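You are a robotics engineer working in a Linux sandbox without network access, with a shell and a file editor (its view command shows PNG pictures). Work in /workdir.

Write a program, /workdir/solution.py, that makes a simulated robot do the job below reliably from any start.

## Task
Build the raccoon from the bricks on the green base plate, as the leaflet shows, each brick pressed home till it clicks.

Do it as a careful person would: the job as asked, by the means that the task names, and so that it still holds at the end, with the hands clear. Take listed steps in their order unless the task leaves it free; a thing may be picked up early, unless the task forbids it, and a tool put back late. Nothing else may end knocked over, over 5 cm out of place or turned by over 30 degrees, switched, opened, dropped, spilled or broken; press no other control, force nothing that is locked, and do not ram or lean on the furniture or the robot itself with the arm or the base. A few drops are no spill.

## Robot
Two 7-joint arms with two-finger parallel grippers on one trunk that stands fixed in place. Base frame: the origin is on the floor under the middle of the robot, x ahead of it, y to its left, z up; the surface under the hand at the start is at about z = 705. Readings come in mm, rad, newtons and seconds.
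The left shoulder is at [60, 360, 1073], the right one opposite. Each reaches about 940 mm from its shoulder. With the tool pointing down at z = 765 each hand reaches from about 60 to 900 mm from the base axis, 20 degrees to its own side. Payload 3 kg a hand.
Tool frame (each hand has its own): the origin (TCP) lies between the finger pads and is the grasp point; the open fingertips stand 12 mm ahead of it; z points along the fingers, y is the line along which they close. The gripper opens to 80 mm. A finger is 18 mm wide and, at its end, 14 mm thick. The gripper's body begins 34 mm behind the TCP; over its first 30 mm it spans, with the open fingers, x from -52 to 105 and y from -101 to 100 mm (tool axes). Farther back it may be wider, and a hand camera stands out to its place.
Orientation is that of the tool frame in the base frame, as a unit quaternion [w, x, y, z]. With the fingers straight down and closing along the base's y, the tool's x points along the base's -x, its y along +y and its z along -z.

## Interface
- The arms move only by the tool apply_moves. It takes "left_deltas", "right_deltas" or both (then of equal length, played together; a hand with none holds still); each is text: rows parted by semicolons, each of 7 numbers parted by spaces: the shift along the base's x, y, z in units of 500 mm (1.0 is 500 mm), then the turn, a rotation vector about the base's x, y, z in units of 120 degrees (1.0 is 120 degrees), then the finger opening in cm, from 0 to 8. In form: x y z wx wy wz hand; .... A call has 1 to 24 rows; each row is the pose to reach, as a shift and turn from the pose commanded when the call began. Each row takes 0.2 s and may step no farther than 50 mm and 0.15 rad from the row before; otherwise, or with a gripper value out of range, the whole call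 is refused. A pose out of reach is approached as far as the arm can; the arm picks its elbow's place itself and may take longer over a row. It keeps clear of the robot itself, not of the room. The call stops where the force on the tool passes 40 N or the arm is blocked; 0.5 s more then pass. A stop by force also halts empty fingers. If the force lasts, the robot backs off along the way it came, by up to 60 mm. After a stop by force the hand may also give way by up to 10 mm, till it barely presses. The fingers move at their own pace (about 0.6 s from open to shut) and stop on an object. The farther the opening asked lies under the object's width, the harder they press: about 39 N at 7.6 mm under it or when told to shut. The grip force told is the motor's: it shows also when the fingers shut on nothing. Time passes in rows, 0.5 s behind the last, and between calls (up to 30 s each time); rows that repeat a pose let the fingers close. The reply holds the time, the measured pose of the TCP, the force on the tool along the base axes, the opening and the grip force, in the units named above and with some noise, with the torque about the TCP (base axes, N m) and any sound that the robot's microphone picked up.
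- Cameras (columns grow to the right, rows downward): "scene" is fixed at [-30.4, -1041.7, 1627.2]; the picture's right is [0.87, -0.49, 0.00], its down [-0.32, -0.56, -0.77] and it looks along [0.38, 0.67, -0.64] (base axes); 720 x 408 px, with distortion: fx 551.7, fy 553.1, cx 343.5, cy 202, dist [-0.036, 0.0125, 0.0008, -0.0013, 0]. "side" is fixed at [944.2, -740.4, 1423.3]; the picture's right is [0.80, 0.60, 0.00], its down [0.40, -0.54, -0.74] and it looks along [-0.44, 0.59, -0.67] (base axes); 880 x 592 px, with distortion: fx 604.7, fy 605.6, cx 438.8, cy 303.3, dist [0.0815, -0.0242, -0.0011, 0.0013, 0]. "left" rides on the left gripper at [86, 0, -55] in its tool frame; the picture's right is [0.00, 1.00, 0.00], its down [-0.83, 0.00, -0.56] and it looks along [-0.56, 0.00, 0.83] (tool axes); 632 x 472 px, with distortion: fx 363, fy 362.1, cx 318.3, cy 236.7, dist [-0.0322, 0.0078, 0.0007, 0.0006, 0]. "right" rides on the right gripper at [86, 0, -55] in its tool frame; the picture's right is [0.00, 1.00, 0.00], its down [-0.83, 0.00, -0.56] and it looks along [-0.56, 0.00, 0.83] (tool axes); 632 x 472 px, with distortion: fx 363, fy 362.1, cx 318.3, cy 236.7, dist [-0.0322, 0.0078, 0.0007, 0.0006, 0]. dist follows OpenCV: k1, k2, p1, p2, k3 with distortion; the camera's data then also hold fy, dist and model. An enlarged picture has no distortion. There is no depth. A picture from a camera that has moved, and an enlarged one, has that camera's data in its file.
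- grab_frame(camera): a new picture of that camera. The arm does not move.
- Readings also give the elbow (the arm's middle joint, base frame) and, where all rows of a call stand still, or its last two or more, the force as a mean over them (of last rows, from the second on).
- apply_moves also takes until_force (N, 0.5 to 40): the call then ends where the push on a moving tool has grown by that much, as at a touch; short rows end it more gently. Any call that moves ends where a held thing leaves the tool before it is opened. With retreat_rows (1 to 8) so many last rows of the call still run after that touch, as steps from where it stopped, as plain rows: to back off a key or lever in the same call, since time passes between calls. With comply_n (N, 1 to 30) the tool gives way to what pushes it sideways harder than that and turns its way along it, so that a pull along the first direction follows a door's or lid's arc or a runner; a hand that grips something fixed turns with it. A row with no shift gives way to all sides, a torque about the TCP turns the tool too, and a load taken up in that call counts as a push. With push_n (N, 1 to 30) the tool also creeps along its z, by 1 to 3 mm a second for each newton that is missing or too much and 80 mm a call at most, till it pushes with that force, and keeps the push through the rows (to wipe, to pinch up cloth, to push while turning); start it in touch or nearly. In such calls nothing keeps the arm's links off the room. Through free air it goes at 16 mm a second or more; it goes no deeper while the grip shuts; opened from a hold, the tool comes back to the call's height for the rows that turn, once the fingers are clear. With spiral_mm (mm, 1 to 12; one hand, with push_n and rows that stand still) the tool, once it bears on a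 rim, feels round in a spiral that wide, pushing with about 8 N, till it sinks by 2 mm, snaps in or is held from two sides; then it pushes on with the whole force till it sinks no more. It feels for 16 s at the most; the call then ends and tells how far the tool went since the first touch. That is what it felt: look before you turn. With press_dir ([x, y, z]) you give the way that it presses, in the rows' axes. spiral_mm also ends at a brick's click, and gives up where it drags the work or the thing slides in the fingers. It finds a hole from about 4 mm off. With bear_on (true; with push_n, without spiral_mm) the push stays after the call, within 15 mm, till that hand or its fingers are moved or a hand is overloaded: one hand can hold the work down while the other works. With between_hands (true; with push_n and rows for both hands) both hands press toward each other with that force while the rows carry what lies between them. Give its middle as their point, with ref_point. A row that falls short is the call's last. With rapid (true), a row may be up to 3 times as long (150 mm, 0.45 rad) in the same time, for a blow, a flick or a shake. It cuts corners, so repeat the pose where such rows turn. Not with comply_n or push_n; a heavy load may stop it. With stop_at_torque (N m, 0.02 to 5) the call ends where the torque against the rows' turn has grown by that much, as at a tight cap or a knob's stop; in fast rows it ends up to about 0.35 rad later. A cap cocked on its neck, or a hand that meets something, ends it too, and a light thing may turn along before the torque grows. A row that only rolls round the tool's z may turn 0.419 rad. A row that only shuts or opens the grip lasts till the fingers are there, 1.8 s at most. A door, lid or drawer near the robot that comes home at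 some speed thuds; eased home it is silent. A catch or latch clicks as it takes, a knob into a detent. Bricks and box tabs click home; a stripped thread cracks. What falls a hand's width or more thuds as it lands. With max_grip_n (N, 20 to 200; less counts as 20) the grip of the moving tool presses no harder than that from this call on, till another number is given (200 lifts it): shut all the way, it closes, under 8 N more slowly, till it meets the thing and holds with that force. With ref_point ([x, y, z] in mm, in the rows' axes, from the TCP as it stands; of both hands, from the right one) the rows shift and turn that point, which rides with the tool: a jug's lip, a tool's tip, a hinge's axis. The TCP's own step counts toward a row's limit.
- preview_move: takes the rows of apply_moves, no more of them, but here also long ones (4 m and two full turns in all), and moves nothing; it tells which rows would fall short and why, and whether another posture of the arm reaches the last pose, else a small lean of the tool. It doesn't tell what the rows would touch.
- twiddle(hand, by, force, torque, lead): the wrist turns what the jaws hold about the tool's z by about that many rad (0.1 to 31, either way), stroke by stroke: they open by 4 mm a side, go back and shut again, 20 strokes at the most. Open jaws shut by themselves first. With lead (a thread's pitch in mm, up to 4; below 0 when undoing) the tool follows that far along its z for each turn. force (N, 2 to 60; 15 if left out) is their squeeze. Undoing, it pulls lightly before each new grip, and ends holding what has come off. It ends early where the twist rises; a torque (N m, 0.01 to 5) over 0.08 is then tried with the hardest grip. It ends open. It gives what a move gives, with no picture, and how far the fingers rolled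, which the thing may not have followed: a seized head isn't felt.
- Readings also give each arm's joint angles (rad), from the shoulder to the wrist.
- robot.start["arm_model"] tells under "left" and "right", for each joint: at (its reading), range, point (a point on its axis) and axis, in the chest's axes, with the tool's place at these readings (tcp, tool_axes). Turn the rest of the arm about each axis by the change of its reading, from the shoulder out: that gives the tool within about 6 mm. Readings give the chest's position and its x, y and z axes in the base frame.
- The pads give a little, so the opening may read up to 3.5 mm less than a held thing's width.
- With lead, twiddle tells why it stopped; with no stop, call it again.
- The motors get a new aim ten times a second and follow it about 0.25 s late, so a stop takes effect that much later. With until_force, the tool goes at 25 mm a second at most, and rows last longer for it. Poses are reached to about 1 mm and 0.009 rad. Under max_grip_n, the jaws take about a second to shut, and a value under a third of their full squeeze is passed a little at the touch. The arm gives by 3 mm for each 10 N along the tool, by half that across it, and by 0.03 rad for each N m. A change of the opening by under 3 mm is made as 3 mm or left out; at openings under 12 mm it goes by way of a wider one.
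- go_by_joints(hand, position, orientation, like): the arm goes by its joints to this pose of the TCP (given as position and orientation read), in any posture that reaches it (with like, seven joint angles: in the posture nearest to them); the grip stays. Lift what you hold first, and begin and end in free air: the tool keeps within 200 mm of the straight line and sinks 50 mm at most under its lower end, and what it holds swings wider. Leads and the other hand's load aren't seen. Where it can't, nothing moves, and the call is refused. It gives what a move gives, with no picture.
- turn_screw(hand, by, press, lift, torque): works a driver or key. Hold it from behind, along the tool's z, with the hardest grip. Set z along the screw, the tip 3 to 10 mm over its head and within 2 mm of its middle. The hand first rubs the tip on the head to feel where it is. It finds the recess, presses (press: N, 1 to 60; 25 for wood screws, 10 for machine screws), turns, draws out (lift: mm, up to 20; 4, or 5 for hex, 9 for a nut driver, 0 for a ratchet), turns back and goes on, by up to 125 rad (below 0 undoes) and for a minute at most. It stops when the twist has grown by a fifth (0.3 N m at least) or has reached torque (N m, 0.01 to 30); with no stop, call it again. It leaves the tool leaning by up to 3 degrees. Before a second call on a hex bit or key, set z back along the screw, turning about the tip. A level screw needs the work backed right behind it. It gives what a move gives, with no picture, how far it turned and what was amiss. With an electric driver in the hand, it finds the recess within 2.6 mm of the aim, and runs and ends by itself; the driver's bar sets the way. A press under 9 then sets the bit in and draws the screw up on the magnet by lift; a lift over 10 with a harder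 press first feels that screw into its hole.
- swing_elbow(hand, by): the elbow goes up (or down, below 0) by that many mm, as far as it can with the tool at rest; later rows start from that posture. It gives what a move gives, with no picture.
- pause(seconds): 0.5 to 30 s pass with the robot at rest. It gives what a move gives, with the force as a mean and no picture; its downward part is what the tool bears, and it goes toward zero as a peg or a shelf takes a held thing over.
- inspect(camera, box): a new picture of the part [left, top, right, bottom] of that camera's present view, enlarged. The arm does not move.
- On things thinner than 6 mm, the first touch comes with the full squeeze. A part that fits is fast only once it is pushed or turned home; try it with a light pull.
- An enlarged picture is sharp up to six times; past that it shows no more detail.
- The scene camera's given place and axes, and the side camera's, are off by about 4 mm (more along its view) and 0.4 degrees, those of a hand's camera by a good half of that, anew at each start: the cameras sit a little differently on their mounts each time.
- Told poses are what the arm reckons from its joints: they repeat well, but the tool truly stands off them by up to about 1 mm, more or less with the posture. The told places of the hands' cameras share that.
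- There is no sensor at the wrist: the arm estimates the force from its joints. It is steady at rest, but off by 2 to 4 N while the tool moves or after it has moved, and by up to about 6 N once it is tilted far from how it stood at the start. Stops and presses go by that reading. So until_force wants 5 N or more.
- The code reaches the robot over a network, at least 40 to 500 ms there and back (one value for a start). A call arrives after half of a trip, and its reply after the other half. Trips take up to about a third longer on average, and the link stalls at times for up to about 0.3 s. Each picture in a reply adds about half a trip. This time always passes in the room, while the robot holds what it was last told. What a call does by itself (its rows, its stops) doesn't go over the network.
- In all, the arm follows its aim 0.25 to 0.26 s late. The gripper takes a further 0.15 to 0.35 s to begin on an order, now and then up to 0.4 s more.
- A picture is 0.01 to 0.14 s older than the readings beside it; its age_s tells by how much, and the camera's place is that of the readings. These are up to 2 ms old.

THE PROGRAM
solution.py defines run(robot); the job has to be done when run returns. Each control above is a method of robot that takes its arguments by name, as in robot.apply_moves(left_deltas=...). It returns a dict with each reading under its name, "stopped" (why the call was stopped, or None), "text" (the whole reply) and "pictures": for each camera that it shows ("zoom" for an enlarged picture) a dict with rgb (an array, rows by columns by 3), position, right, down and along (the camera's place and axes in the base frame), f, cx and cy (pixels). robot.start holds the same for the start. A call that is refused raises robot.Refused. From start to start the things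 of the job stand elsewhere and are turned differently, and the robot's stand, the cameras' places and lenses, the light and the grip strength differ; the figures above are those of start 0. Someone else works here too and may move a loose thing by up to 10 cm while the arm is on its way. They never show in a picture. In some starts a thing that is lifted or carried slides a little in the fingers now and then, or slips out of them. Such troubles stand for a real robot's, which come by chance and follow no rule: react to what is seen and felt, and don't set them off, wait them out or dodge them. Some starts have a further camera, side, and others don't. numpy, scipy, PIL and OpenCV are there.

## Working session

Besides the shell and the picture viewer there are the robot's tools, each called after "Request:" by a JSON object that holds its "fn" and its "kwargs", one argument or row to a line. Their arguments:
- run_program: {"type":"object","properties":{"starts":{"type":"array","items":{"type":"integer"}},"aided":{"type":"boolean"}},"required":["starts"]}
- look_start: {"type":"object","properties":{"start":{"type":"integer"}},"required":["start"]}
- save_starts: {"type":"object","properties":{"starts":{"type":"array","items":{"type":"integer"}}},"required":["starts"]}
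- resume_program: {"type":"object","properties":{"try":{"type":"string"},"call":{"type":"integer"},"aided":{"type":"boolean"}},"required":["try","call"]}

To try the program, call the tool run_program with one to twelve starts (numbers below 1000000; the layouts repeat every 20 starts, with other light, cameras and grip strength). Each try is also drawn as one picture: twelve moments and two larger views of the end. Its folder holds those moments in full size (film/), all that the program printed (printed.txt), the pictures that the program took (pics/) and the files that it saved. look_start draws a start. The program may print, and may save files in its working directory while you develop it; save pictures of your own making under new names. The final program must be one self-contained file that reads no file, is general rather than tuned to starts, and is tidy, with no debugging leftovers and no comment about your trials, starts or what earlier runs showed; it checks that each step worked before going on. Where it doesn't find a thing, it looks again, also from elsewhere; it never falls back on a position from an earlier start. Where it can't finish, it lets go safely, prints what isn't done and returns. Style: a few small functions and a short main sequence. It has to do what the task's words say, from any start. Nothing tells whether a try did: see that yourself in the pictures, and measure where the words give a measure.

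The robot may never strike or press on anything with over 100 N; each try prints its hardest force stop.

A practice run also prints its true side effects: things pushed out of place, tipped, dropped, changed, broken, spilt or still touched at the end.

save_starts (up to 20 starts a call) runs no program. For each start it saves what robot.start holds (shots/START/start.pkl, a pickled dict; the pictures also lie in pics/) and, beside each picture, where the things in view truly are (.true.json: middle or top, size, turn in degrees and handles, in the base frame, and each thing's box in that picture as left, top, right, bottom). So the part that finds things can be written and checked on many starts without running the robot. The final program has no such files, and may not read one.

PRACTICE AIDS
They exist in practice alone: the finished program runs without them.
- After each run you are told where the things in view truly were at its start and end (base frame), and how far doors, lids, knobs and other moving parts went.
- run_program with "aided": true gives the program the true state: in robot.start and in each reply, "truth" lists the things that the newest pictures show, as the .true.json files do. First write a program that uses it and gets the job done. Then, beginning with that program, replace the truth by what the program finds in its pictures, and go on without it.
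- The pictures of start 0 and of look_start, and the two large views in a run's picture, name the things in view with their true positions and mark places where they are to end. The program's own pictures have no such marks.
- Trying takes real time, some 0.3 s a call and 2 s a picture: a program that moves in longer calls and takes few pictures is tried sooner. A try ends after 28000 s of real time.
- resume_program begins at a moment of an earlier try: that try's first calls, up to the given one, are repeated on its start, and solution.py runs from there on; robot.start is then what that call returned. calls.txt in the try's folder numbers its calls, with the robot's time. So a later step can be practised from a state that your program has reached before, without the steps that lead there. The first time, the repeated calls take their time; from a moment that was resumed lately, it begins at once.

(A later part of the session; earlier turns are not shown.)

Request:
{"fn": "run_program", "kwargs": {
  "starts": [100,101,102,103,104,105,106,107,108,109,110,111]
}}

```text
start 100: the program ran to its end; ended at 866 s after 529 calls; force stops 0; side effects: none; picture: runs/032_start100/film.png
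truly, at the start (base frame, mm): light green base plate middle [500.0, -199.0, 710.0], turned -160.0 degrees; black two-by-three brick middle [535.0, 159.0, 723.0], turned 101.0 degrees; black two-by-three brick middle [597.0, -432.0, 723.0], turned -176.0 degrees; black two-by-two brick middle [596.0, -369.0, 723.0], turned 94.0 degrees; grey two-by-six brick middle [527.0, -401.0, 723.0], turned 92.0 degrees; white two-by-two brick middle [617.0, 107.0, 723.0], turned 95.0 degrees; white two-by-two brick middle [586.0, 279.0, 723.0], turned 96.0 degrees; grey two-by-two sloped brick middle [606.0, -514.0, 723.0], turned -161.0 degrees; grey two-by-two sloped brick middle [445.0, -568.0, 723.0], turned 147.0 degrees; black two-by-two sloped brick middle [468.0, 121.0, 723.0], turned 101.0 degrees; white two-by-four brick middle [518.0, 250.0, 723.0], turned -79.0 degrees; black two-by-six brick middle [452.0, 229.0, 723.0], turned -81.0 degrees; grey two-by-four brick middle [598.0, 193.0, 723.0], turned 100.0 degrees; black two-by-two sloped brick middle [553.0, -538.0, 723.0], turned -105.0 degrees; black two-by-two sloped brick middle [434.0, -357.0, 723.0], turned -19.0 degrees; wooden play tray middle [539.0, 172.0, 712.0], turned -81.0 degrees
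truly, at the end (base frame, mm): light green base plate middle [508.0, -200.0, 710.0], turned -160.0 degrees; black two-by-three brick middle [491.0, -198.0, 723.0], turned 110.0 degrees; black two-by-three brick middle [550.0, -176.0, 723.0], turned -70.0 degrees; black two-by-two brick middle [463.0, -217.0, 723.0], turned 111.0 degrees; grey two-by-six brick middle [523.0, -194.0, 742.0], turned 20.0 degrees; white two-by-two brick middle [523.0, -195.0, 762.0], turned 20.0 degrees; white two-by-two brick middle [463.0, -217.0, 742.0], turned 20.0 degrees; grey two-by-two sloped brick middle [493.0, -206.0, 762.0], turned -160.0 degrees; grey two-by-two sloped brick middle [553.0, -183.0, 762.0], turned 21.0 degrees; black two-by-two sloped brick middle [463.0, -217.0, 761.0], turned 20.0 degrees; white two-by-four brick middle [523.0, -195.0, 781.0], turned -160.0 degrees; black two-by-six brick middle [523.0, -195.0, 800.0], turned -160.0 degrees; grey two-by-four brick middle [524.0, -195.0, 819.0], turned 20.0 degrees; black two-by-two sloped brick middle [539.0, -189.0, 838.0], turned -159.0 degrees; black two-by-two sloped brick middle [509.0, -200.0, 838.0], turned 20.0 degrees; wooden play tray middle [539.0, 172.0, 712.0], turned -81.0 degrees
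truly, parts that move: left birch drawer slides from 0 (shut) to 304 (open) mm: 0 at the start, 0 to 0 on the way, 0 at the end
Setback with the white 2x2 brick: the brick is not where it was seen.
Setback with the black slope brick: the fingers met something beside the brick.
The raccoon is built.

start 101: the program ran to its end; ended at 801 s after 498 calls; force stops 0; side effects: none; picture: runs/032_start101/film.png
truly, at the start (base frame, mm): light green base plate middle [429.0, -176.0, 710.0], turned -2.0 degrees; black two-by-three brick middle [442.0, 117.0, 723.0], turned 90.0 degrees; black two-by-three brick middle [406.0, -464.0, 723.0], turned -91.0 degrees; black two-by-two brick middle [463.0, -460.0, 723.0], turned -125.0 degrees; grey two-by-six brick middle [523.0, -508.0, 723.0], turned 98.0 degrees; white two-by-two brick middle [513.0, 51.0, 723.0], turned 85.0 degrees; white two-by-two brick middle [515.0, 225.0, 723.0], turned 85.0 degrees; grey two-by-two sloped brick middle [350.0, -694.0, 717.0], turned -99.0 degrees; grey two-by-two sloped brick middle [336.0, -446.0, 723.0], turned -111.0 degrees; black two-by-two sloped brick middle [370.0, 92.0, 723.0], turned 90.0 degrees; white two-by-four brick middle [443.0, 210.0, 723.0], turned -90.0 degrees; black two-by-six brick middle [374.0, 202.0, 723.0], turned -92.0 degrees; grey two-by-four brick middle [511.0, 139.0, 723.0], turned 90.0 degrees; black two-by-two sloped brick middle [354.0, -584.0, 723.0], turned 91.0 degrees; black two-by-two sloped brick middle [527.0, -609.0, 723.0], turned 14.0 degrees; blue stacking ring middle [635.0, -420.0, 714.0], turned -90.0 degrees
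truly, at the end (base frame, mm): light green base plate middle [435.0, -178.0, 710.0], turned -2.0 degrees; black two-by-three brick middle [387.0, -184.0, 723.0], turned 88.0 degrees; black two-by-three brick middle [451.0, -186.0, 723.0], turned -92.0 degrees; black two-by-two brick middle [483.0, -180.0, 723.0], turned 178.0 degrees; grey two-by-six brick middle [419.0, -177.0, 742.0], turned -2.0 degrees; white two-by-two brick middle [483.0, -180.0, 742.0], turned -2.0 degrees; white two-by-two brick middle [419.0, -177.0, 762.0], turned -2.0 degrees; grey two-by-two sloped brick middle [451.0, -178.0, 762.0], turned -2.0 degrees; grey two-by-two sloped brick middle [387.0, -175.0, 761.0], turned 178.0 degrees; black two-by-two sloped brick middle [435.0, -177.0, 838.0], turned 177.0 degrees; white two-by-four brick middle [419.0, -177.0, 781.0], turned 178.0 degrees; black two-by-six brick middle [419.0, -177.0, 800.0], turned 178.0 degrees; grey two-by-four brick middle [419.0, -177.0, 819.0], turned -2.0 degrees; black two-by-two sloped brick middle [483.0, -180.0, 761.0], turned 178.0 degrees; black two-by-two sloped brick middle [403.0, -176.0, 838.0], turned -2.0 degrees; wooden play tray middle [435.0, -500.0, 712.0], turned -90.0 degrees
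truly, parts that move: left birch drawer slides from 0 (shut) to 304 (open) mm: 0 at the start, 0 to 0 on the way, 0 at the end; middle birch drawer slides from 0 (shut) to 304 (open) mm: 0 at the start, 0 to 0 on the way, 0 at the end
Setback with the black 2x3 brick: the brick is not where it was seen.
The raccoon is built.

start 102: the program ran to its end; ended at 709 s after 495 calls; force stops 0; side effects: none; picture: runs/032_start102/film.png
truly, at the start (base frame, mm): light green base plate middle [453.0, -64.0, 710.0], turned 175.0 degrees; black two-by-three brick middle [471.0, 207.0, 723.0], turned 92.0 degrees; black two-by-three brick middle [413.0, -281.0, 723.0], turned -136.0 degrees; black two-by-two brick middle [548.0, -318.0, 723.0], turned -115.0 degrees; grey two-by-six brick middle [495.0, -286.0, 723.0], turned 89.0 degrees; white two-by-two brick middle [544.0, 143.0, 723.0], turned 86.0 degrees; white two-by-two brick middle [541.0, 317.0, 723.0], turned 87.0 degrees; grey two-by-two sloped brick middle [555.0, -255.0, 723.0], turned 63.0 degrees; grey two-by-two sloped brick middle [593.0, -404.0, 723.0], turned -113.0 degrees; black two-by-two sloped brick middle [399.0, 179.0, 723.0], turned 92.0 degrees; white two-by-four brick middle [469.0, 300.0, 723.0], turned -88.0 degrees; black two-by-six brick middle [400.0, 289.0, 723.0], turned -90.0 degrees; grey two-by-four brick middle [539.0, 231.0, 723.0], turned 91.0 degrees; black two-by-two sloped brick middle [449.0, -533.0, 717.0], turned 59.0 degrees; black two-by-two sloped brick middle [472.0, -458.0, 723.0], turned -10.0 degrees; wooden play tray middle [477.0, 219.0, 712.0], turned -90.0 degrees
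truly, at the end (base frame, mm): light green base plate middle [462.0, -66.0, 710.0], turned 175.0 degrees; black two-by-three brick middle [477.0, -75.0, 723.0], turned 85.0 degrees; black two-by-three brick middle [413.0, -69.0, 723.0], turned -95.0 degrees; black two-by-two brick middle [509.0, -70.0, 723.0], turned -95.0 degrees; grey two-by-six brick middle [446.0, -64.0, 742.0], turned -5.0 degrees; white two-by-two brick middle [509.0, -70.0, 742.0], turned 175.0 degrees; white two-by-two brick middle [446.0, -64.0, 762.0], turned 175.0 degrees; grey two-by-two sloped brick middle [414.0, -61.0, 762.0], turned 175.0 degrees; grey two-by-two sloped brick middle [477.0, -67.0, 762.0], turned -5.0 degrees; black two-by-two sloped brick middle [509.0, -70.0, 762.0], turned 175.0 degrees; white two-by-four brick middle [446.0, -64.0, 781.0], turned -5.0 degrees; black two-by-six brick middle [446.0, -64.0, 800.0], turned -5.0 degrees; grey two-by-four brick middle [446.0, -64.0, 819.0], turned 175.0 degrees; black two-by-two sloped brick middle [430.0, -62.0, 838.0], turned -5.0 degrees; black two-by-two sloped brick middle [462.0, -65.0, 838.0], turned 175.0 degrees; wooden play tray middle [477.0, 219.0, 712.0], turned -90.0 degrees
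truly, parts that move: left birch drawer slides from 0 (shut) to 304 (open) mm: 0 at the start, 0 to 0 on the way, 0 at the end; middle birch drawer slides from 0 (shut) to 304 (open) mm: 0 at the start, 0 to 0 on the way, 0 at the end
The raccoon is built.

start 103: the program ran to its end; ended at 620 s after 497 calls; force stops 0; side effects: none; picture: runs/032_start103/film.png
truly, at the start (base frame, mm): light green base plate middle [488.0, 44.0, 710.0], turned 2.0 degrees; black two-by-three brick middle [541.0, 311.0, 723.0], turned 95.0 degrees; black two-by-three brick middle [449.0, -319.0, 723.0], turned 83.0 degrees; black two-by-two brick middle [587.0, -265.0, 723.0], turned 33.0 degrees; grey two-by-six brick middle [528.0, -277.0, 723.0], turned 84.0 degrees; white two-by-two brick middle [618.0, 251.0, 723.0], turned 89.0 degrees; white two-by-two brick middle [605.0, 424.0, 723.0], turned 90.0 degrees; grey two-by-two sloped brick middle [611.0, -334.0, 723.0], turned 28.0 degrees; grey two-by-two sloped brick middle [522.0, -450.0, 723.0], turned -108.0 degrees; black two-by-two sloped brick middle [471.0, 279.0, 723.0], turned 95.0 degrees; white two-by-four brick middle [535.0, 403.0, 723.0], turned -85.0 degrees; black two-by-six brick middle [467.0, 389.0, 723.0], turned -87.0 degrees; grey two-by-four brick middle [608.0, 338.0, 723.0], turned 94.0 degrees; black two-by-two sloped brick middle [559.0, -404.0, 723.0], turned 85.0 degrees; black two-by-two sloped brick middle [439.0, -250.0, 723.0], turned -165.0 degrees; wooden play tray middle [547.0, 323.0, 712.0], turned -87.0 degrees
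truly, at the end (base frame, mm): light green base plate middle [498.0, 47.0, 710.0], turned 3.0 degrees; black two-by-three brick middle [545.0, 58.0, 723.0], turned 93.0 degrees; black two-by-three brick middle [481.0, 54.0, 723.0], turned 93.0 degrees; black two-by-two brick middle [450.0, 45.0, 723.0], turned 3.0 degrees; grey two-by-six brick middle [514.0, 48.0, 742.0], turned 3.0 degrees; white two-by-two brick middle [514.0, 48.0, 762.0], turned -177.0 degrees; white two-by-two brick middle [450.0, 45.0, 742.0], turned 93.0 degrees; grey two-by-two sloped brick middle [546.0, 50.0, 762.0], turned 3.0 degrees; grey two-by-two sloped brick middle [482.0, 46.0, 762.0], turned -177.0 degrees; black two-by-two sloped brick middle [530.0, 49.0, 838.0], turned -177.0 degrees; white two-by-four brick middle [514.0, 48.0, 781.0], turned 3.0 degrees; black two-by-six brick middle [514.0, 48.0, 800.0], turned 3.0 degrees; grey two-by-four brick middle [514.0, 48.0, 819.0], turned -177.0 degrees; black two-by-two sloped brick middle [450.0, 45.0, 762.0], turned 3.0 degrees; black two-by-two sloped brick middle [498.0, 47.0, 838.0], turned 3.0 degrees; wooden play tray middle [529.0, -326.0, 712.0], turned -98.0 degrees
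truly, parts that move: left birch drawer slides from 0 (shut) to 304 (open) mm: 0 at the start, 0 to 0 on the way, 0 at the end
The raccoon is built.

start 104: the program ran to its end; ended at 662 s after 523 calls; force stops 0; side effects: none; picture: runs/032_start104/film.png
truly, at the start (base frame, mm): light green base plate middle [492.0, -162.0, 710.0], turned 49.0 degrees; black two-by-three brick middle [540.0, 187.0, 723.0], turned 96.0 degrees; black two-by-three brick middle [439.0, -442.0, 723.0], turned 88.0 degrees; black two-by-two brick middle [587.0, -512.0, 723.0], turned -54.0 degrees; grey two-by-six brick middle [536.0, -435.0, 723.0], turned 177.0 degrees; white two-by-two brick middle [618.0, 128.0, 723.0], turned 90.0 degrees; white two-by-two brick middle [602.0, 301.0, 723.0], turned 91.0 degrees; grey two-by-two sloped brick middle [520.0, -365.0, 723.0], turned -129.0 degrees; grey two-by-two sloped brick middle [595.0, -380.0, 723.0], turned 107.0 degrees; black two-by-two sloped brick middle [470.0, 154.0, 723.0], turned 96.0 degrees; white two-by-four brick middle [532.0, 279.0, 723.0], turned -84.0 degrees; black two-by-six brick middle [464.0, 264.0, 723.0], turned -86.0 degrees; grey two-by-four brick middle [606.0, 215.0, 723.0], turned 95.0 degrees; black two-by-two sloped brick middle [529.0, -535.0, 723.0], turned -155.0 degrees; black two-by-two sloped brick middle [433.0, -379.0, 723.0], turned 44.0 degrees; wooden play tray middle [545.0, 199.0, 712.0], turned -86.0 degrees
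truly, at the end (base frame, mm): light green base plate middle [502.0, -167.0, 710.0], turned 47.0 degrees; black two-by-three brick middle [485.0, -174.0, 723.0], turned 137.0 degrees; black two-by-three brick middle [529.0, -127.0, 723.0], turned 137.0 degrees; black two-by-two brick middle [470.0, -203.0, 723.0], turned -43.0 degrees; grey two-by-six brick middle [513.0, -156.0, 742.0], turned -133.0 degrees; white two-by-two brick middle [513.0, -156.0, 762.0], turned 47.0 degrees; white two-by-two brick middle [470.0, -203.0, 742.0], turned 47.0 degrees; grey two-by-two sloped brick middle [491.0, -179.0, 762.0], turned -133.0 degrees; grey two-by-two sloped brick middle [535.0, -132.0, 762.0], turned 47.0 degrees; black two-by-two sloped brick middle [502.0, -168.0, 839.0], turned 47.0 degrees; white two-by-four brick middle [513.0, -156.0, 781.0], turned -133.0 degrees; black two-by-six brick middle [513.0, -156.0, 800.0], turned -133.0 degrees; grey two-by-four brick middle [513.0, -156.0, 819.0], turned 47.0 degrees; black two-by-two sloped brick middle [524.0, -144.0, 838.0], turned -133.0 degrees; black two-by-two sloped brick middle [470.0, -203.0, 762.0], turned 47.0 degrees; wooden play tray middle [545.0, 199.0, 712.0], turned -86.0 degrees
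truly, parts that move: left birch drawer slides from 0 (shut) to 304 (open) mm: 0 at the start, 0 to 0 on the way, 0 at the end
Setback with the black 2x3 brick: the brick is not where it was seen.
The raccoon is built.

start 105: the program ran to its end; ended at 798 s after 521 calls; force stops 0; side effects: none; picture: runs/032_start105/film.png
truly, at the start (base frame, mm): light green base plate middle [381.0, -199.0, 710.0], turned -91.0 degrees; black two-by-three brick middle [371.0, 52.0, 723.0], turned 85.0 degrees; black two-by-three brick middle [310.0, -430.0, 723.0], turned -168.0 degrees; black two-by-two brick middle [452.0, -394.0, 723.0], turned 85.0 degrees; grey two-by-six brick middle [379.0, -415.0, 723.0], turned 83.0 degrees; white two-by-two brick middle [436.0, -20.0, 723.0], turned 79.0 degrees; white two-by-two brick middle [453.0, 153.0, 723.0], turned 80.0 degrees; grey two-by-two sloped brick middle [338.0, -633.0, 717.0], turned -68.0 degrees; grey two-by-two sloped brick middle [308.0, -525.0, 723.0], turned -160.0 degrees; black two-by-two sloped brick middle [296.0, 34.0, 723.0], turned 85.0 degrees; white two-by-four brick middle [380.0, 145.0, 723.0], turned -95.0 degrees; black two-by-six brick middle [311.0, 143.0, 723.0], turned -97.0 degrees; grey two-by-four brick middle [441.0, 68.0, 723.0], turned 84.0 degrees; black two-by-two sloped brick middle [357.0, -573.0, 723.0], turned 85.0 degrees; black two-by-two sloped brick middle [400.0, -517.0, 723.0], turned 153.0 degrees; leaflet middle [673.0, 3.0, 838.0], turned -83.0 degrees
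truly, at the end (base frame, mm): light green base plate middle [387.0, -196.0, 710.0], turned -91.0 degrees; black two-by-three brick middle [380.0, -148.0, 723.0], turned -1.0 degrees; black two-by-three brick middle [379.0, -212.0, 723.0], turned 179.0 degrees; black two-by-two brick middle [387.0, -244.0, 723.0], turned 179.0 degrees; grey two-by-six brick middle [388.0, -180.0, 742.0], turned 89.0 degrees; white two-by-two brick middle [387.0, -244.0, 742.0], turned 89.0 degrees; white two-by-two brick middle [388.0, -180.0, 762.0], turned 89.0 degrees; grey two-by-two sloped brick middle [387.0, -212.0, 762.0], turned -91.0 degrees; grey two-by-two sloped brick middle [388.0, -148.0, 762.0], turned 89.0 degrees; black two-by-two sloped brick middle [387.0, -243.0, 762.0], turned 89.0 degrees; white two-by-four brick middle [388.0, -180.0, 781.0], turned -91.0 degrees; black two-by-six brick middle [388.0, -180.0, 800.0], turned -91.0 degrees; grey two-by-four brick middle [388.0, -180.0, 819.0], turned 89.0 degrees; black two-by-two sloped brick middle [388.0, -196.0, 838.0], turned 89.0 degrees; black two-by-two sloped brick middle [388.0, -164.0, 838.0], turned -91.0 degrees; wooden play tray middle [380.0, -464.0, 712.0], turned -99.0 degrees
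truly, parts that move: left birch drawer slides from 0 (shut) to 304 (open) mm: 0 at the start, 0 to 0 on the way, 0 at the end; middle birch drawer slides from 0 (shut) to 304 (open) mm: 0 at the start, 0 to 0 on the way, 0 at the end
Setback with the grey slope brick: the fingers met something beside the brick.
Setback with the grey slope brick: the fingers met something beside the brick.
The raccoon is built.

start 106: the program ran to its end; ended at 614 s after 495 calls; force stops 0; side effects: none; picture: runs/032_start106/film.png
truly, at the start (base frame, mm): light green base plate middle [342.0, -138.0, 710.0], turned 175.0 degrees; black two-by-three brick middle [384.0, 169.0, 723.0], turned 102.0 degrees; black two-by-three brick middle [300.0, -366.0, 723.0], turned -106.0 degrees; black two-by-two brick middle [329.0, -522.0, 723.0], turned -58.0 degrees; grey two-by-six brick middle [459.0, -383.0, 723.0], turned 179.0 degrees; white two-by-two brick middle [469.0, 119.0, 723.0], turned 97.0 degrees; white two-by-two brick middle [433.0, 289.0, 723.0], turned 97.0 degrees; grey two-by-two sloped brick middle [442.0, -515.0, 723.0], turned -113.0 degrees; grey two-by-two sloped brick middle [469.0, -441.0, 723.0], turned -133.0 degrees; black two-by-two sloped brick middle [319.0, 129.0, 723.0], turned 102.0 degrees; white two-by-four brick middle [366.0, 260.0, 723.0], turned -78.0 degrees; black two-by-six brick middle [301.0, 237.0, 723.0], turned -80.0 degrees; grey two-by-four brick middle [447.0, 204.0, 723.0], turned 102.0 degrees; black two-by-two sloped brick middle [305.0, -643.0, 717.0], turned -14.0 degrees; black two-by-two sloped brick middle [411.0, -569.0, 723.0], turned -10.0 degrees; leaflet middle [694.0, -9.0, 838.0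], turned -89.0 degrees
truly, at the end (base frame, mm): light green base plate middle [348.0, -145.0, 710.0], turned 175.0 degrees; black two-by-three brick middle [300.0, -148.0, 723.0], turned 85.0 degrees; black two-by-three brick middle [363.0, -154.0, 723.0], turned -95.0 degrees; black two-by-two brick middle [396.0, -150.0, 723.0], turned -95.0 degrees; grey two-by-six brick middle [332.0, -143.0, 742.0], turned -5.0 degrees; white two-by-two brick middle [396.0, -150.0, 742.0], turned -5.0 degrees; white two-by-two brick middle [332.0, -143.0, 761.0], turned -5.0 degrees; grey two-by-two sloped brick middle [364.0, -146.0, 762.0], turned -5.0 degrees; grey two-by-two sloped brick middle [300.0, -140.0, 762.0], turned 175.0 degrees; black two-by-two sloped brick middle [316.0, -142.0, 838.0], turned -6.0 degrees; white two-by-four brick middle [332.0, -144.0, 781.0], turned 174.0 degrees; black two-by-six brick middle [332.0, -144.0, 800.0], turned 174.0 degrees; grey two-by-four brick middle [332.0, -144.0, 819.0], turned -6.0 degrees; black two-by-two sloped brick middle [348.0, -145.0, 838.0], turned 174.0 degrees; black two-by-two sloped brick middle [396.0, -150.0, 762.0], turned 175.0 degrees; wooden play tray middle [388.0, 182.0, 712.0], turned -79.0 degrees
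truly, parts that move: left birch drawer slides from 0 (shut) to 304 (open) mm: 0 at the start, 0 to 0 on the way, 0 at the end; middle birch drawer slides from 0 (shut) to 304 (open) mm: 0 at the start, 0 to 0 on the way, 0 at the end
The raccoon is built.

start 107: the program ran to its end; ended at 632 s after 484 calls; force stops 0; side effects: none; picture: runs/032_start107/film.png
truly, at the start (base frame, mm): light green base plate middle [396.0, -165.0, 710.0], turned 82.0 degrees; black two-by-three brick middle [373.0, 127.0, 723.0], turned 89.0 degrees; black two-by-three brick middle [304.0, -471.0, 723.0], turned 92.0 degrees; black two-by-two brick middle [463.0, -572.0, 723.0], turned 114.0 degrees; grey two-by-six brick middle [376.0, -417.0, 723.0], turned 92.0 degrees; white two-by-two brick middle [444.0, 59.0, 723.0], turned 83.0 degrees; white two-by-two brick middle [449.0, 233.0, 723.0], turned 84.0 degrees; grey two-by-two sloped brick middle [318.0, -375.0, 723.0], turned -57.0 degrees; grey two-by-two sloped brick middle [430.0, -516.0, 723.0], turned 159.0 degrees; black two-by-two sloped brick middle [301.0, 103.0, 723.0], turned 89.0 degrees; white two-by-four brick middle [377.0, 220.0, 723.0], turned -91.0 degrees; black two-by-six brick middle [308.0, 213.0, 723.0], turned -93.0 degrees; grey two-by-four brick middle [443.0, 147.0, 723.0], turned 88.0 degrees; black two-by-two sloped brick middle [427.0, -380.0, 723.0], turned 103.0 degrees; black two-by-two sloped brick middle [433.0, -441.0, 723.0], turned 6.0 degrees; leaflet middle [649.0, -22.0, 838.0], turned -91.0 degrees
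truly, at the end (base frame, mm): light green base plate middle [402.0, -165.0, 710.0], turned 81.0 degrees; black two-by-three brick middle [402.0, -117.0, 723.0], turned -9.0 degrees; black two-by-three brick middle [392.0, -180.0, 723.0], turned -9.0 degrees; black two-by-two brick middle [395.0, -213.0, 723.0], turned 171.0 degrees; grey two-by-six brick middle [405.0, -150.0, 742.0], turned 81.0 degrees; white two-by-two brick middle [395.0, -213.0, 742.0], turned 81.0 degrees; white two-by-two brick middle [405.0, -150.0, 761.0], turned 81.0 degrees; grey two-by-two sloped brick middle [409.0, -118.0, 762.0], turned 81.0 degrees; grey two-by-two sloped brick middle [400.0, -181.0, 761.0], turned -99.0 degrees; black two-by-two sloped brick middle [395.0, -213.0, 761.0], turned 81.0 degrees; white two-by-four brick middle [405.0, -150.0, 781.0], turned -99.0 degrees; black two-by-six brick middle [405.0, -150.0, 800.0], turned -99.0 degrees; grey two-by-four brick middle [405.0, -150.0, 819.0], turned 81.0 degrees; black two-by-two sloped brick middle [407.0, -134.0, 838.0], turned -99.0 degrees; black two-by-two sloped brick middle [402.0, -165.0, 838.0], turned 81.0 degrees; wooden play tray middle [385.0, -466.0, 712.0], turned -89.0 degrees
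truly, parts that move: left birch drawer slides from 0 (shut) to 304 (open) mm: 0 at the start, 0 to 0 on the way, 0 at the end
Setback with the black slope brick: the brick is not where it was seen.
The raccoon is built.

start 108: the program ran to its end; ended at 613 s after 470 calls; force stops 0; side effects: none; picture: runs/032_start108/film.png
truly, at the start (base frame, mm): light green base plate middle [319.0, -172.0, 710.0], turned -59.0 degrees; black two-by-three brick middle [352.0, 130.0, 723.0], turned 90.0 degrees; black two-by-three brick middle [292.0, -520.0, 723.0], turned -11.0 degrees; black two-by-two brick middle [466.0, -559.0, 723.0], turned 80.0 degrees; grey two-by-six brick middle [377.0, -392.0, 723.0], turned 91.0 degrees; white two-by-two brick middle [425.0, 64.0, 723.0], turned 85.0 degrees; white two-by-two brick middle [425.0, 238.0, 723.0], turned 85.0 degrees; grey two-by-two sloped brick middle [365.0, -561.0, 723.0], turned -55.0 degrees; grey two-by-two sloped brick middle [444.0, -481.0, 723.0], turned -61.0 degrees; black two-by-two sloped brick middle [280.0, 104.0, 723.0], turned 90.0 degrees; white two-by-four brick middle [353.0, 223.0, 723.0], turned -90.0 degrees; black two-by-six brick middle [284.0, 214.0, 723.0], turned -92.0 degrees; grey two-by-four brick middle [421.0, 152.0, 723.0], turned 90.0 degrees; black two-by-two sloped brick middle [348.0, -641.0, 717.0], turned 104.0 degrees; black two-by-two sloped brick middle [299.0, -467.0, 723.0], turned 76.0 degrees; blue stacking ring middle [585.0, -370.0, 714.0], turned -90.0 degrees
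truly, at the end (base frame, mm): light green base plate middle [321.0, -175.0, 710.0], turned -58.0 degrees; black two-by-three brick middle [289.0, -138.0, 723.0], turned 32.0 degrees; black two-by-three brick middle [323.0, -192.0, 723.0], turned 32.0 degrees; black two-by-two brick middle [347.0, -215.0, 723.0], turned -148.0 degrees; grey two-by-six brick middle [313.0, -161.0, 742.0], turned 122.0 degrees; white two-by-two brick middle [347.0, -215.0, 742.0], turned 122.0 degrees; white two-by-two brick middle [313.0, -161.0, 762.0], turned 122.0 degrees; grey two-by-two sloped brick middle [296.0, -134.0, 762.0], turned 122.0 degrees; grey two-by-two sloped brick middle [330.0, -188.0, 762.0], turned -58.0 degrees; black two-by-two sloped brick middle [347.0, -215.0, 762.0], turned 122.0 degrees; white two-by-four brick middle [313.0, -161.0, 781.0], turned -58.0 degrees; black two-by-six brick middle [313.0, -161.0, 800.0], turned -58.0 degrees; grey two-by-four brick middle [313.0, -161.0, 819.0], turned 122.0 degrees; black two-by-two sloped brick middle [305.0, -147.0, 838.0], turned -58.0 degrees; black two-by-two sloped brick middle [321.0, -174.0, 838.0], turned 122.0 degrees; wooden play tray middle [359.0, 142.0, 712.0], turned -91.0 degrees
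truly, parts that move: left birch drawer slides from 0 (shut) to 304 (open) mm: 0 at the start, 0 to 0 on the way, 0 at the end; middle birch drawer slides from 0 (shut) to 304 (open) mm: 0 at the start, 0 to 0 on the way, 0 at the end
The raccoon is built.

start 109: the program ran to its end; ended at 655 s after 466 calls; force stops 0; side effects: none; picture: runs/032_start109/film.png
truly, at the start (base frame, mm): light green base plate middle [446.0, -80.0, 710.0], turned -46.0 degrees; black two-by-three brick middle [439.0, 183.0, 723.0], turned 89.0 degrees; black two-by-three brick middle [420.0, -462.0, 723.0], turned 116.0 degrees; black two-by-two brick middle [353.0, -354.0, 723.0], turned 128.0 degrees; grey two-by-six brick middle [425.0, -309.0, 723.0], turned 95.0 degrees; white two-by-two brick middle [510.0, 115.0, 723.0], turned 84.0 degrees; white two-by-two brick middle [514.0, 289.0, 723.0], turned 84.0 degrees; grey two-by-two sloped brick middle [480.0, -416.0, 723.0], turned 115.0 degrees; grey two-by-two sloped brick middle [534.0, -388.0, 723.0], turned -90.0 degrees; black two-by-two sloped brick middle [367.0, 158.0, 723.0], turned 89.0 degrees; white two-by-four brick middle [442.0, 275.0, 723.0], turned -91.0 degrees; black two-by-six brick middle [373.0, 268.0, 723.0], turned -93.0 degrees; grey two-by-four brick middle [509.0, 203.0, 723.0], turned 89.0 degrees; black two-by-two sloped brick middle [347.0, -409.0, 723.0], turned -96.0 degrees; black two-by-two sloped brick middle [354.0, -282.0, 723.0], turned -89.0 degrees; blue stacking ring middle [635.0, -270.0, 714.0], turned -90.0 degrees
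truly, at the end (base frame, mm): light green base plate middle [454.0, -82.0, 710.0], turned -45.0 degrees; black two-by-three brick middle [414.0, -54.0, 723.0], turned 45.0 degrees; black two-by-three brick middle [460.0, -99.0, 723.0], turned 45.0 degrees; black two-by-two brick middle [488.0, -116.0, 723.0], turned -135.0 degrees; grey two-by-six brick middle [443.0, -71.0, 742.0], turned 135.0 degrees; white two-by-two brick middle [488.0, -116.0, 742.0], turned 135.0 degrees; white two-by-two brick middle [443.0, -71.0, 762.0], turned 135.0 degrees; grey two-by-two sloped brick middle [420.0, -48.0, 762.0], turned 135.0 degrees; grey two-by-two sloped brick middle [465.0, -93.0, 762.0], turned -45.0 degrees; black two-by-two sloped brick middle [488.0, -116.0, 762.0], turned 135.0 degrees; white two-by-four brick middle [443.0, -71.0, 781.0], turned -45.0 degrees; black two-by-six brick middle [443.0, -71.0, 800.0], turned -45.0 degrees; grey two-by-four brick middle [443.0, -71.0, 819.0], turned 135.0 degrees; black two-by-two sloped brick middle [454.0, -82.0, 838.0], turned 135.0 degrees; black two-by-two sloped brick middle [431.0, -59.0, 838.0], turned -45.0 degrees; wooden play tray middle [436.0, -357.0, 712.0], turned -87.0 degrees
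truly, parts that move: left birch drawer slides from 0 (shut) to 304 (open) mm: 0 at the start, 0 to 0 on the way, 0 at the end
The raccoon is built.

start 110: the program ran to its end; ended at 578 s after 465 calls; force stops 0; side effects: none; picture: runs/032_start110/film.png
truly, at the start (base frame, mm): light green base plate middle [372.0, -15.0, 710.0], turned 161.0 degrees; black two-by-three brick middle [417.0, 252.0, 723.0], turned 96.0 degrees; black two-by-three brick middle [354.0, -355.0, 723.0], turned 91.0 degrees; black two-by-two brick middle [347.0, -430.0, 723.0], turned -99.0 degrees; grey two-by-six brick middle [417.0, -335.0, 723.0], turned 67.0 degrees; white two-by-two brick middle [495.0, 193.0, 723.0], turned 90.0 degrees; white two-by-two brick middle [480.0, 366.0, 723.0], turned 91.0 degrees; grey two-by-two sloped brick middle [506.0, -334.0, 723.0], turned 74.0 degrees; grey two-by-two sloped brick middle [484.0, -419.0, 723.0], turned 16.0 degrees; black two-by-two sloped brick middle [348.0, 219.0, 723.0], turned 96.0 degrees; white two-by-four brick middle [409.0, 344.0, 723.0], turned -84.0 degrees; black two-by-six brick middle [342.0, 329.0, 723.0], turned -86.0 degrees; grey two-by-four brick middle [484.0, 280.0, 723.0], turned 95.0 degrees; black two-by-two sloped brick middle [375.0, -529.0, 717.0], turned 118.0 degrees; black two-by-two sloped brick middle [353.0, -256.0, 723.0], turned 6.0 degrees; blue stacking ring middle [635.0, -270.0, 714.0], turned -90.0 degrees
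truly, at the end (base frame, mm): light green base plate middle [376.0, -20.0, 710.0], turned 161.0 degrees; black two-by-three brick middle [328.0, -12.0, 723.0], turned 71.0 degrees; black two-by-three brick middle [388.0, -33.0, 723.0], turned 71.0 degrees; black two-by-two brick middle [421.0, -36.0, 723.0], turned 71.0 degrees; grey two-by-six brick middle [360.0, -15.0, 742.0], turned 161.0 degrees; white two-by-two brick middle [421.0, -36.0, 742.0], turned 161.0 degrees; white two-by-two brick middle [360.0, -15.0, 762.0], turned 71.0 degrees; grey two-by-two sloped brick middle [391.0, -25.0, 762.0], turned -19.0 degrees; grey two-by-two sloped brick middle [330.0, -4.0, 762.0], turned 161.0 degrees; black two-by-two sloped brick middle [421.0, -36.0, 762.0], turned 161.0 degrees; white two-by-four brick middle [360.0, -15.0, 781.0], turned -19.0 degrees; black two-by-six brick middle [360.0, -15.0, 800.0], turned -19.0 degrees; grey two-by-four brick middle [360.0, -15.0, 819.0], turned 161.0 degrees; black two-by-two sloped brick middle [345.0, -9.0, 838.0], turned -19.0 degrees; black two-by-two sloped brick middle [376.0, -20.0, 839.0], turned 161.0 degrees; wooden play tray middle [435.0, -350.0, 712.0], turned -90.0 degrees
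truly, parts that move: left birch drawer slides from 0 (shut) to 304 (open) mm: 0 at the start, 0 to 0 on the way, 0 at the end; middle birch drawer slides from 0 (shut) to 304 (open) mm: 0 at the start, 0 to 0 on the way, 0 at the end
The raccoon is built.

start 111: the program ran to its end; ended at 623 s after 465 calls; force stops 0; side effects: none; picture: runs/032_start111/film.png
truly, at the start (base frame, mm): light green base plate middle [416.0, -97.0, 710.0], turned -16.0 degrees; black two-by-three brick middle [455.0, 153.0, 723.0], turned 90.0 degrees; black two-by-three brick middle [403.0, -543.0, 723.0], turned 70.0 degrees; black two-by-two brick middle [550.0, -382.0, 723.0], turned 86.0 degrees; grey two-by-six brick middle [483.0, -385.0, 723.0], turned 90.0 degrees; white two-by-two brick middle [526.0, 86.0, 723.0], turned 84.0 degrees; white two-by-two brick middle [529.0, 260.0, 723.0], turned 85.0 degrees; grey two-by-two sloped brick middle [467.0, -560.0, 723.0], turned -93.0 degrees; grey two-by-two sloped brick middle [548.0, -532.0, 723.0], turned -148.0 degrees; black two-by-two sloped brick middle [382.0, 128.0, 723.0], turned 90.0 degrees; white two-by-four brick middle [456.0, 246.0, 723.0], turned -90.0 degrees; black two-by-six brick middle [388.0, 238.0, 723.0], turned -92.0 degrees; grey two-by-four brick middle [524.0, 174.0, 723.0], turned 89.0 degrees; black two-by-two sloped brick middle [581.0, -427.0, 723.0], turned 179.0 degrees; black two-by-two sloped brick middle [425.0, -370.0, 723.0], turned 84.0 degrees; wooden play tray middle [461.0, 165.0, 712.0], turned -92.0 degrees
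truly, at the end (base frame, mm): light green base plate middle [422.0, -99.0, 710.0], turned -15.0 degrees; black two-by-three brick middle [373.0, -94.0, 723.0], turned 75.0 degrees; black two-by-three brick middle [435.0, -111.0, 723.0], turned 75.0 degrees; black two-by-two brick middle [468.0, -112.0, 723.0], turned 165.0 degrees; grey two-by-six brick middle [406.0, -95.0, 742.0], turned 165.0 degrees; white two-by-two brick middle [406.0, -95.0, 761.0], turned 165.0 degrees; white two-by-two brick middle [468.0, -112.0, 742.0], turned 165.0 degrees; grey two-by-two sloped brick middle [437.0, -103.0, 761.0], turned -15.0 degrees; grey two-by-two sloped brick middle [375.0, -86.0, 761.0], turned 165.0 degrees; black two-by-two sloped brick middle [422.0, -99.0, 839.0], turned 165.0 degrees; white two-by-four brick middle [406.0, -95.0, 781.0], turned -15.0 degrees; black two-by-six brick middle [406.0, -95.0, 800.0], turned -15.0 degrees; grey two-by-four brick middle [406.0, -95.0, 819.0], turned 165.0 degrees; black two-by-two sloped brick middle [391.0, -91.0, 838.0], turned -15.0 degrees; black two-by-two sloped brick middle [468.0, -112.0, 762.0], turned 165.0 degrees; wooden play tray middle [490.0, -434.0, 712.0], turned -91.0 degrees
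truly, parts that move: left birch drawer slides from 0 (shut) to 304 (open) mm: 0 at the start, 0 to 0 on the way, 0 at the end
The raccoon is built.
```

View /workdir/runs/032_start100/film.png

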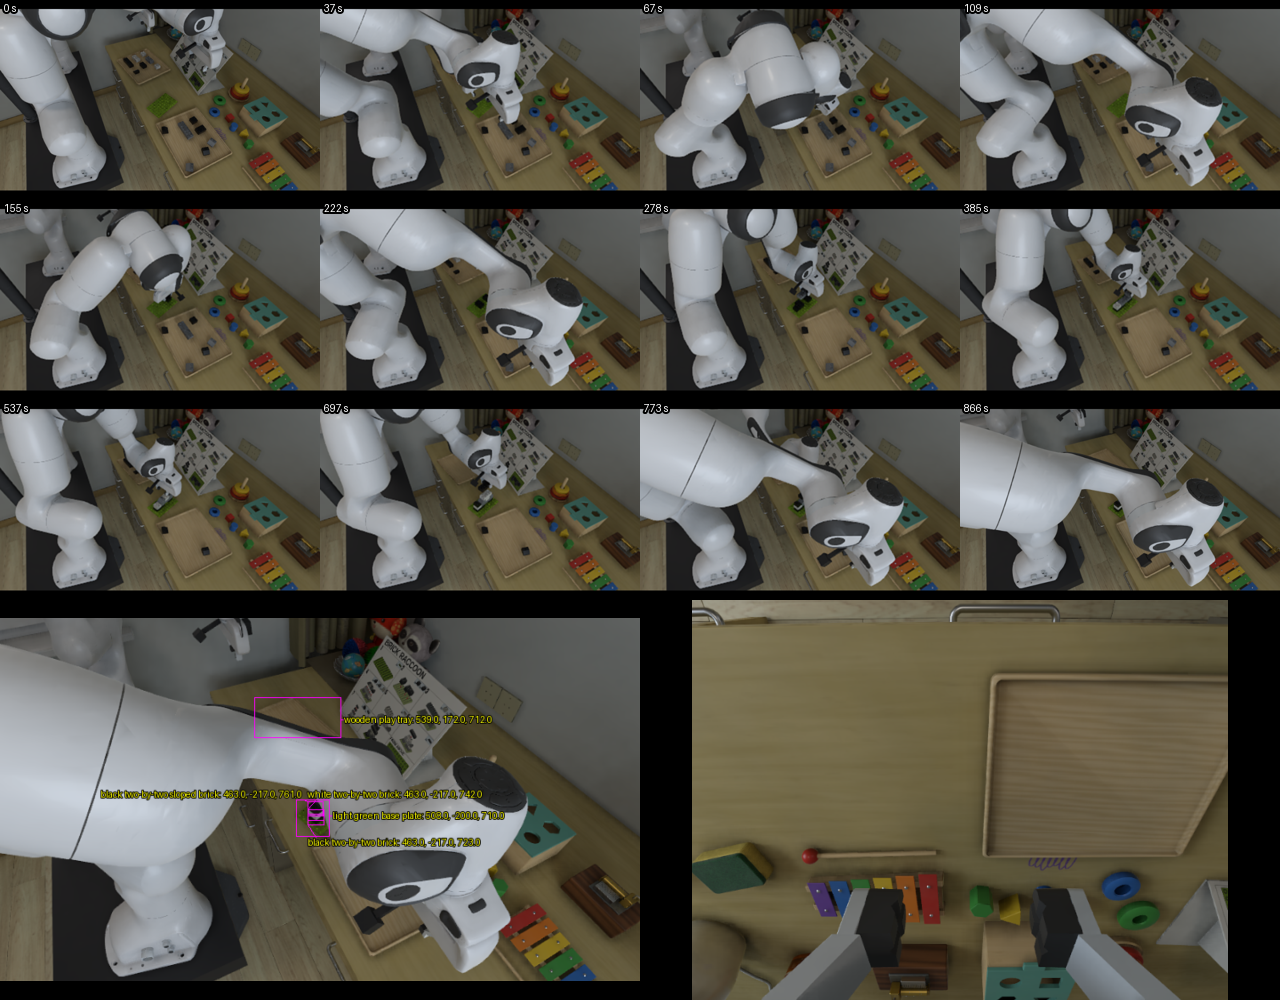

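```bash
cd /workdir && cp solution.py dev/final_v6.py && ls runs/032_start100 && df -h . | tail -1 && grep -c . runs/032_start100/calls.txt && head -5 runs/032_start100/calls.txt | cut -c1-200
```

```text
calls.txt
film
film.png
pics
printed.txt
solution.py
/dev/vda        252G  6.9G   75G   9% /
529
1 1.4 s apply_moves
2 4.5 s apply_moves
3 5.0 s preview_move
4 6.7 s apply_moves
5 10.0 s apply_moves
```

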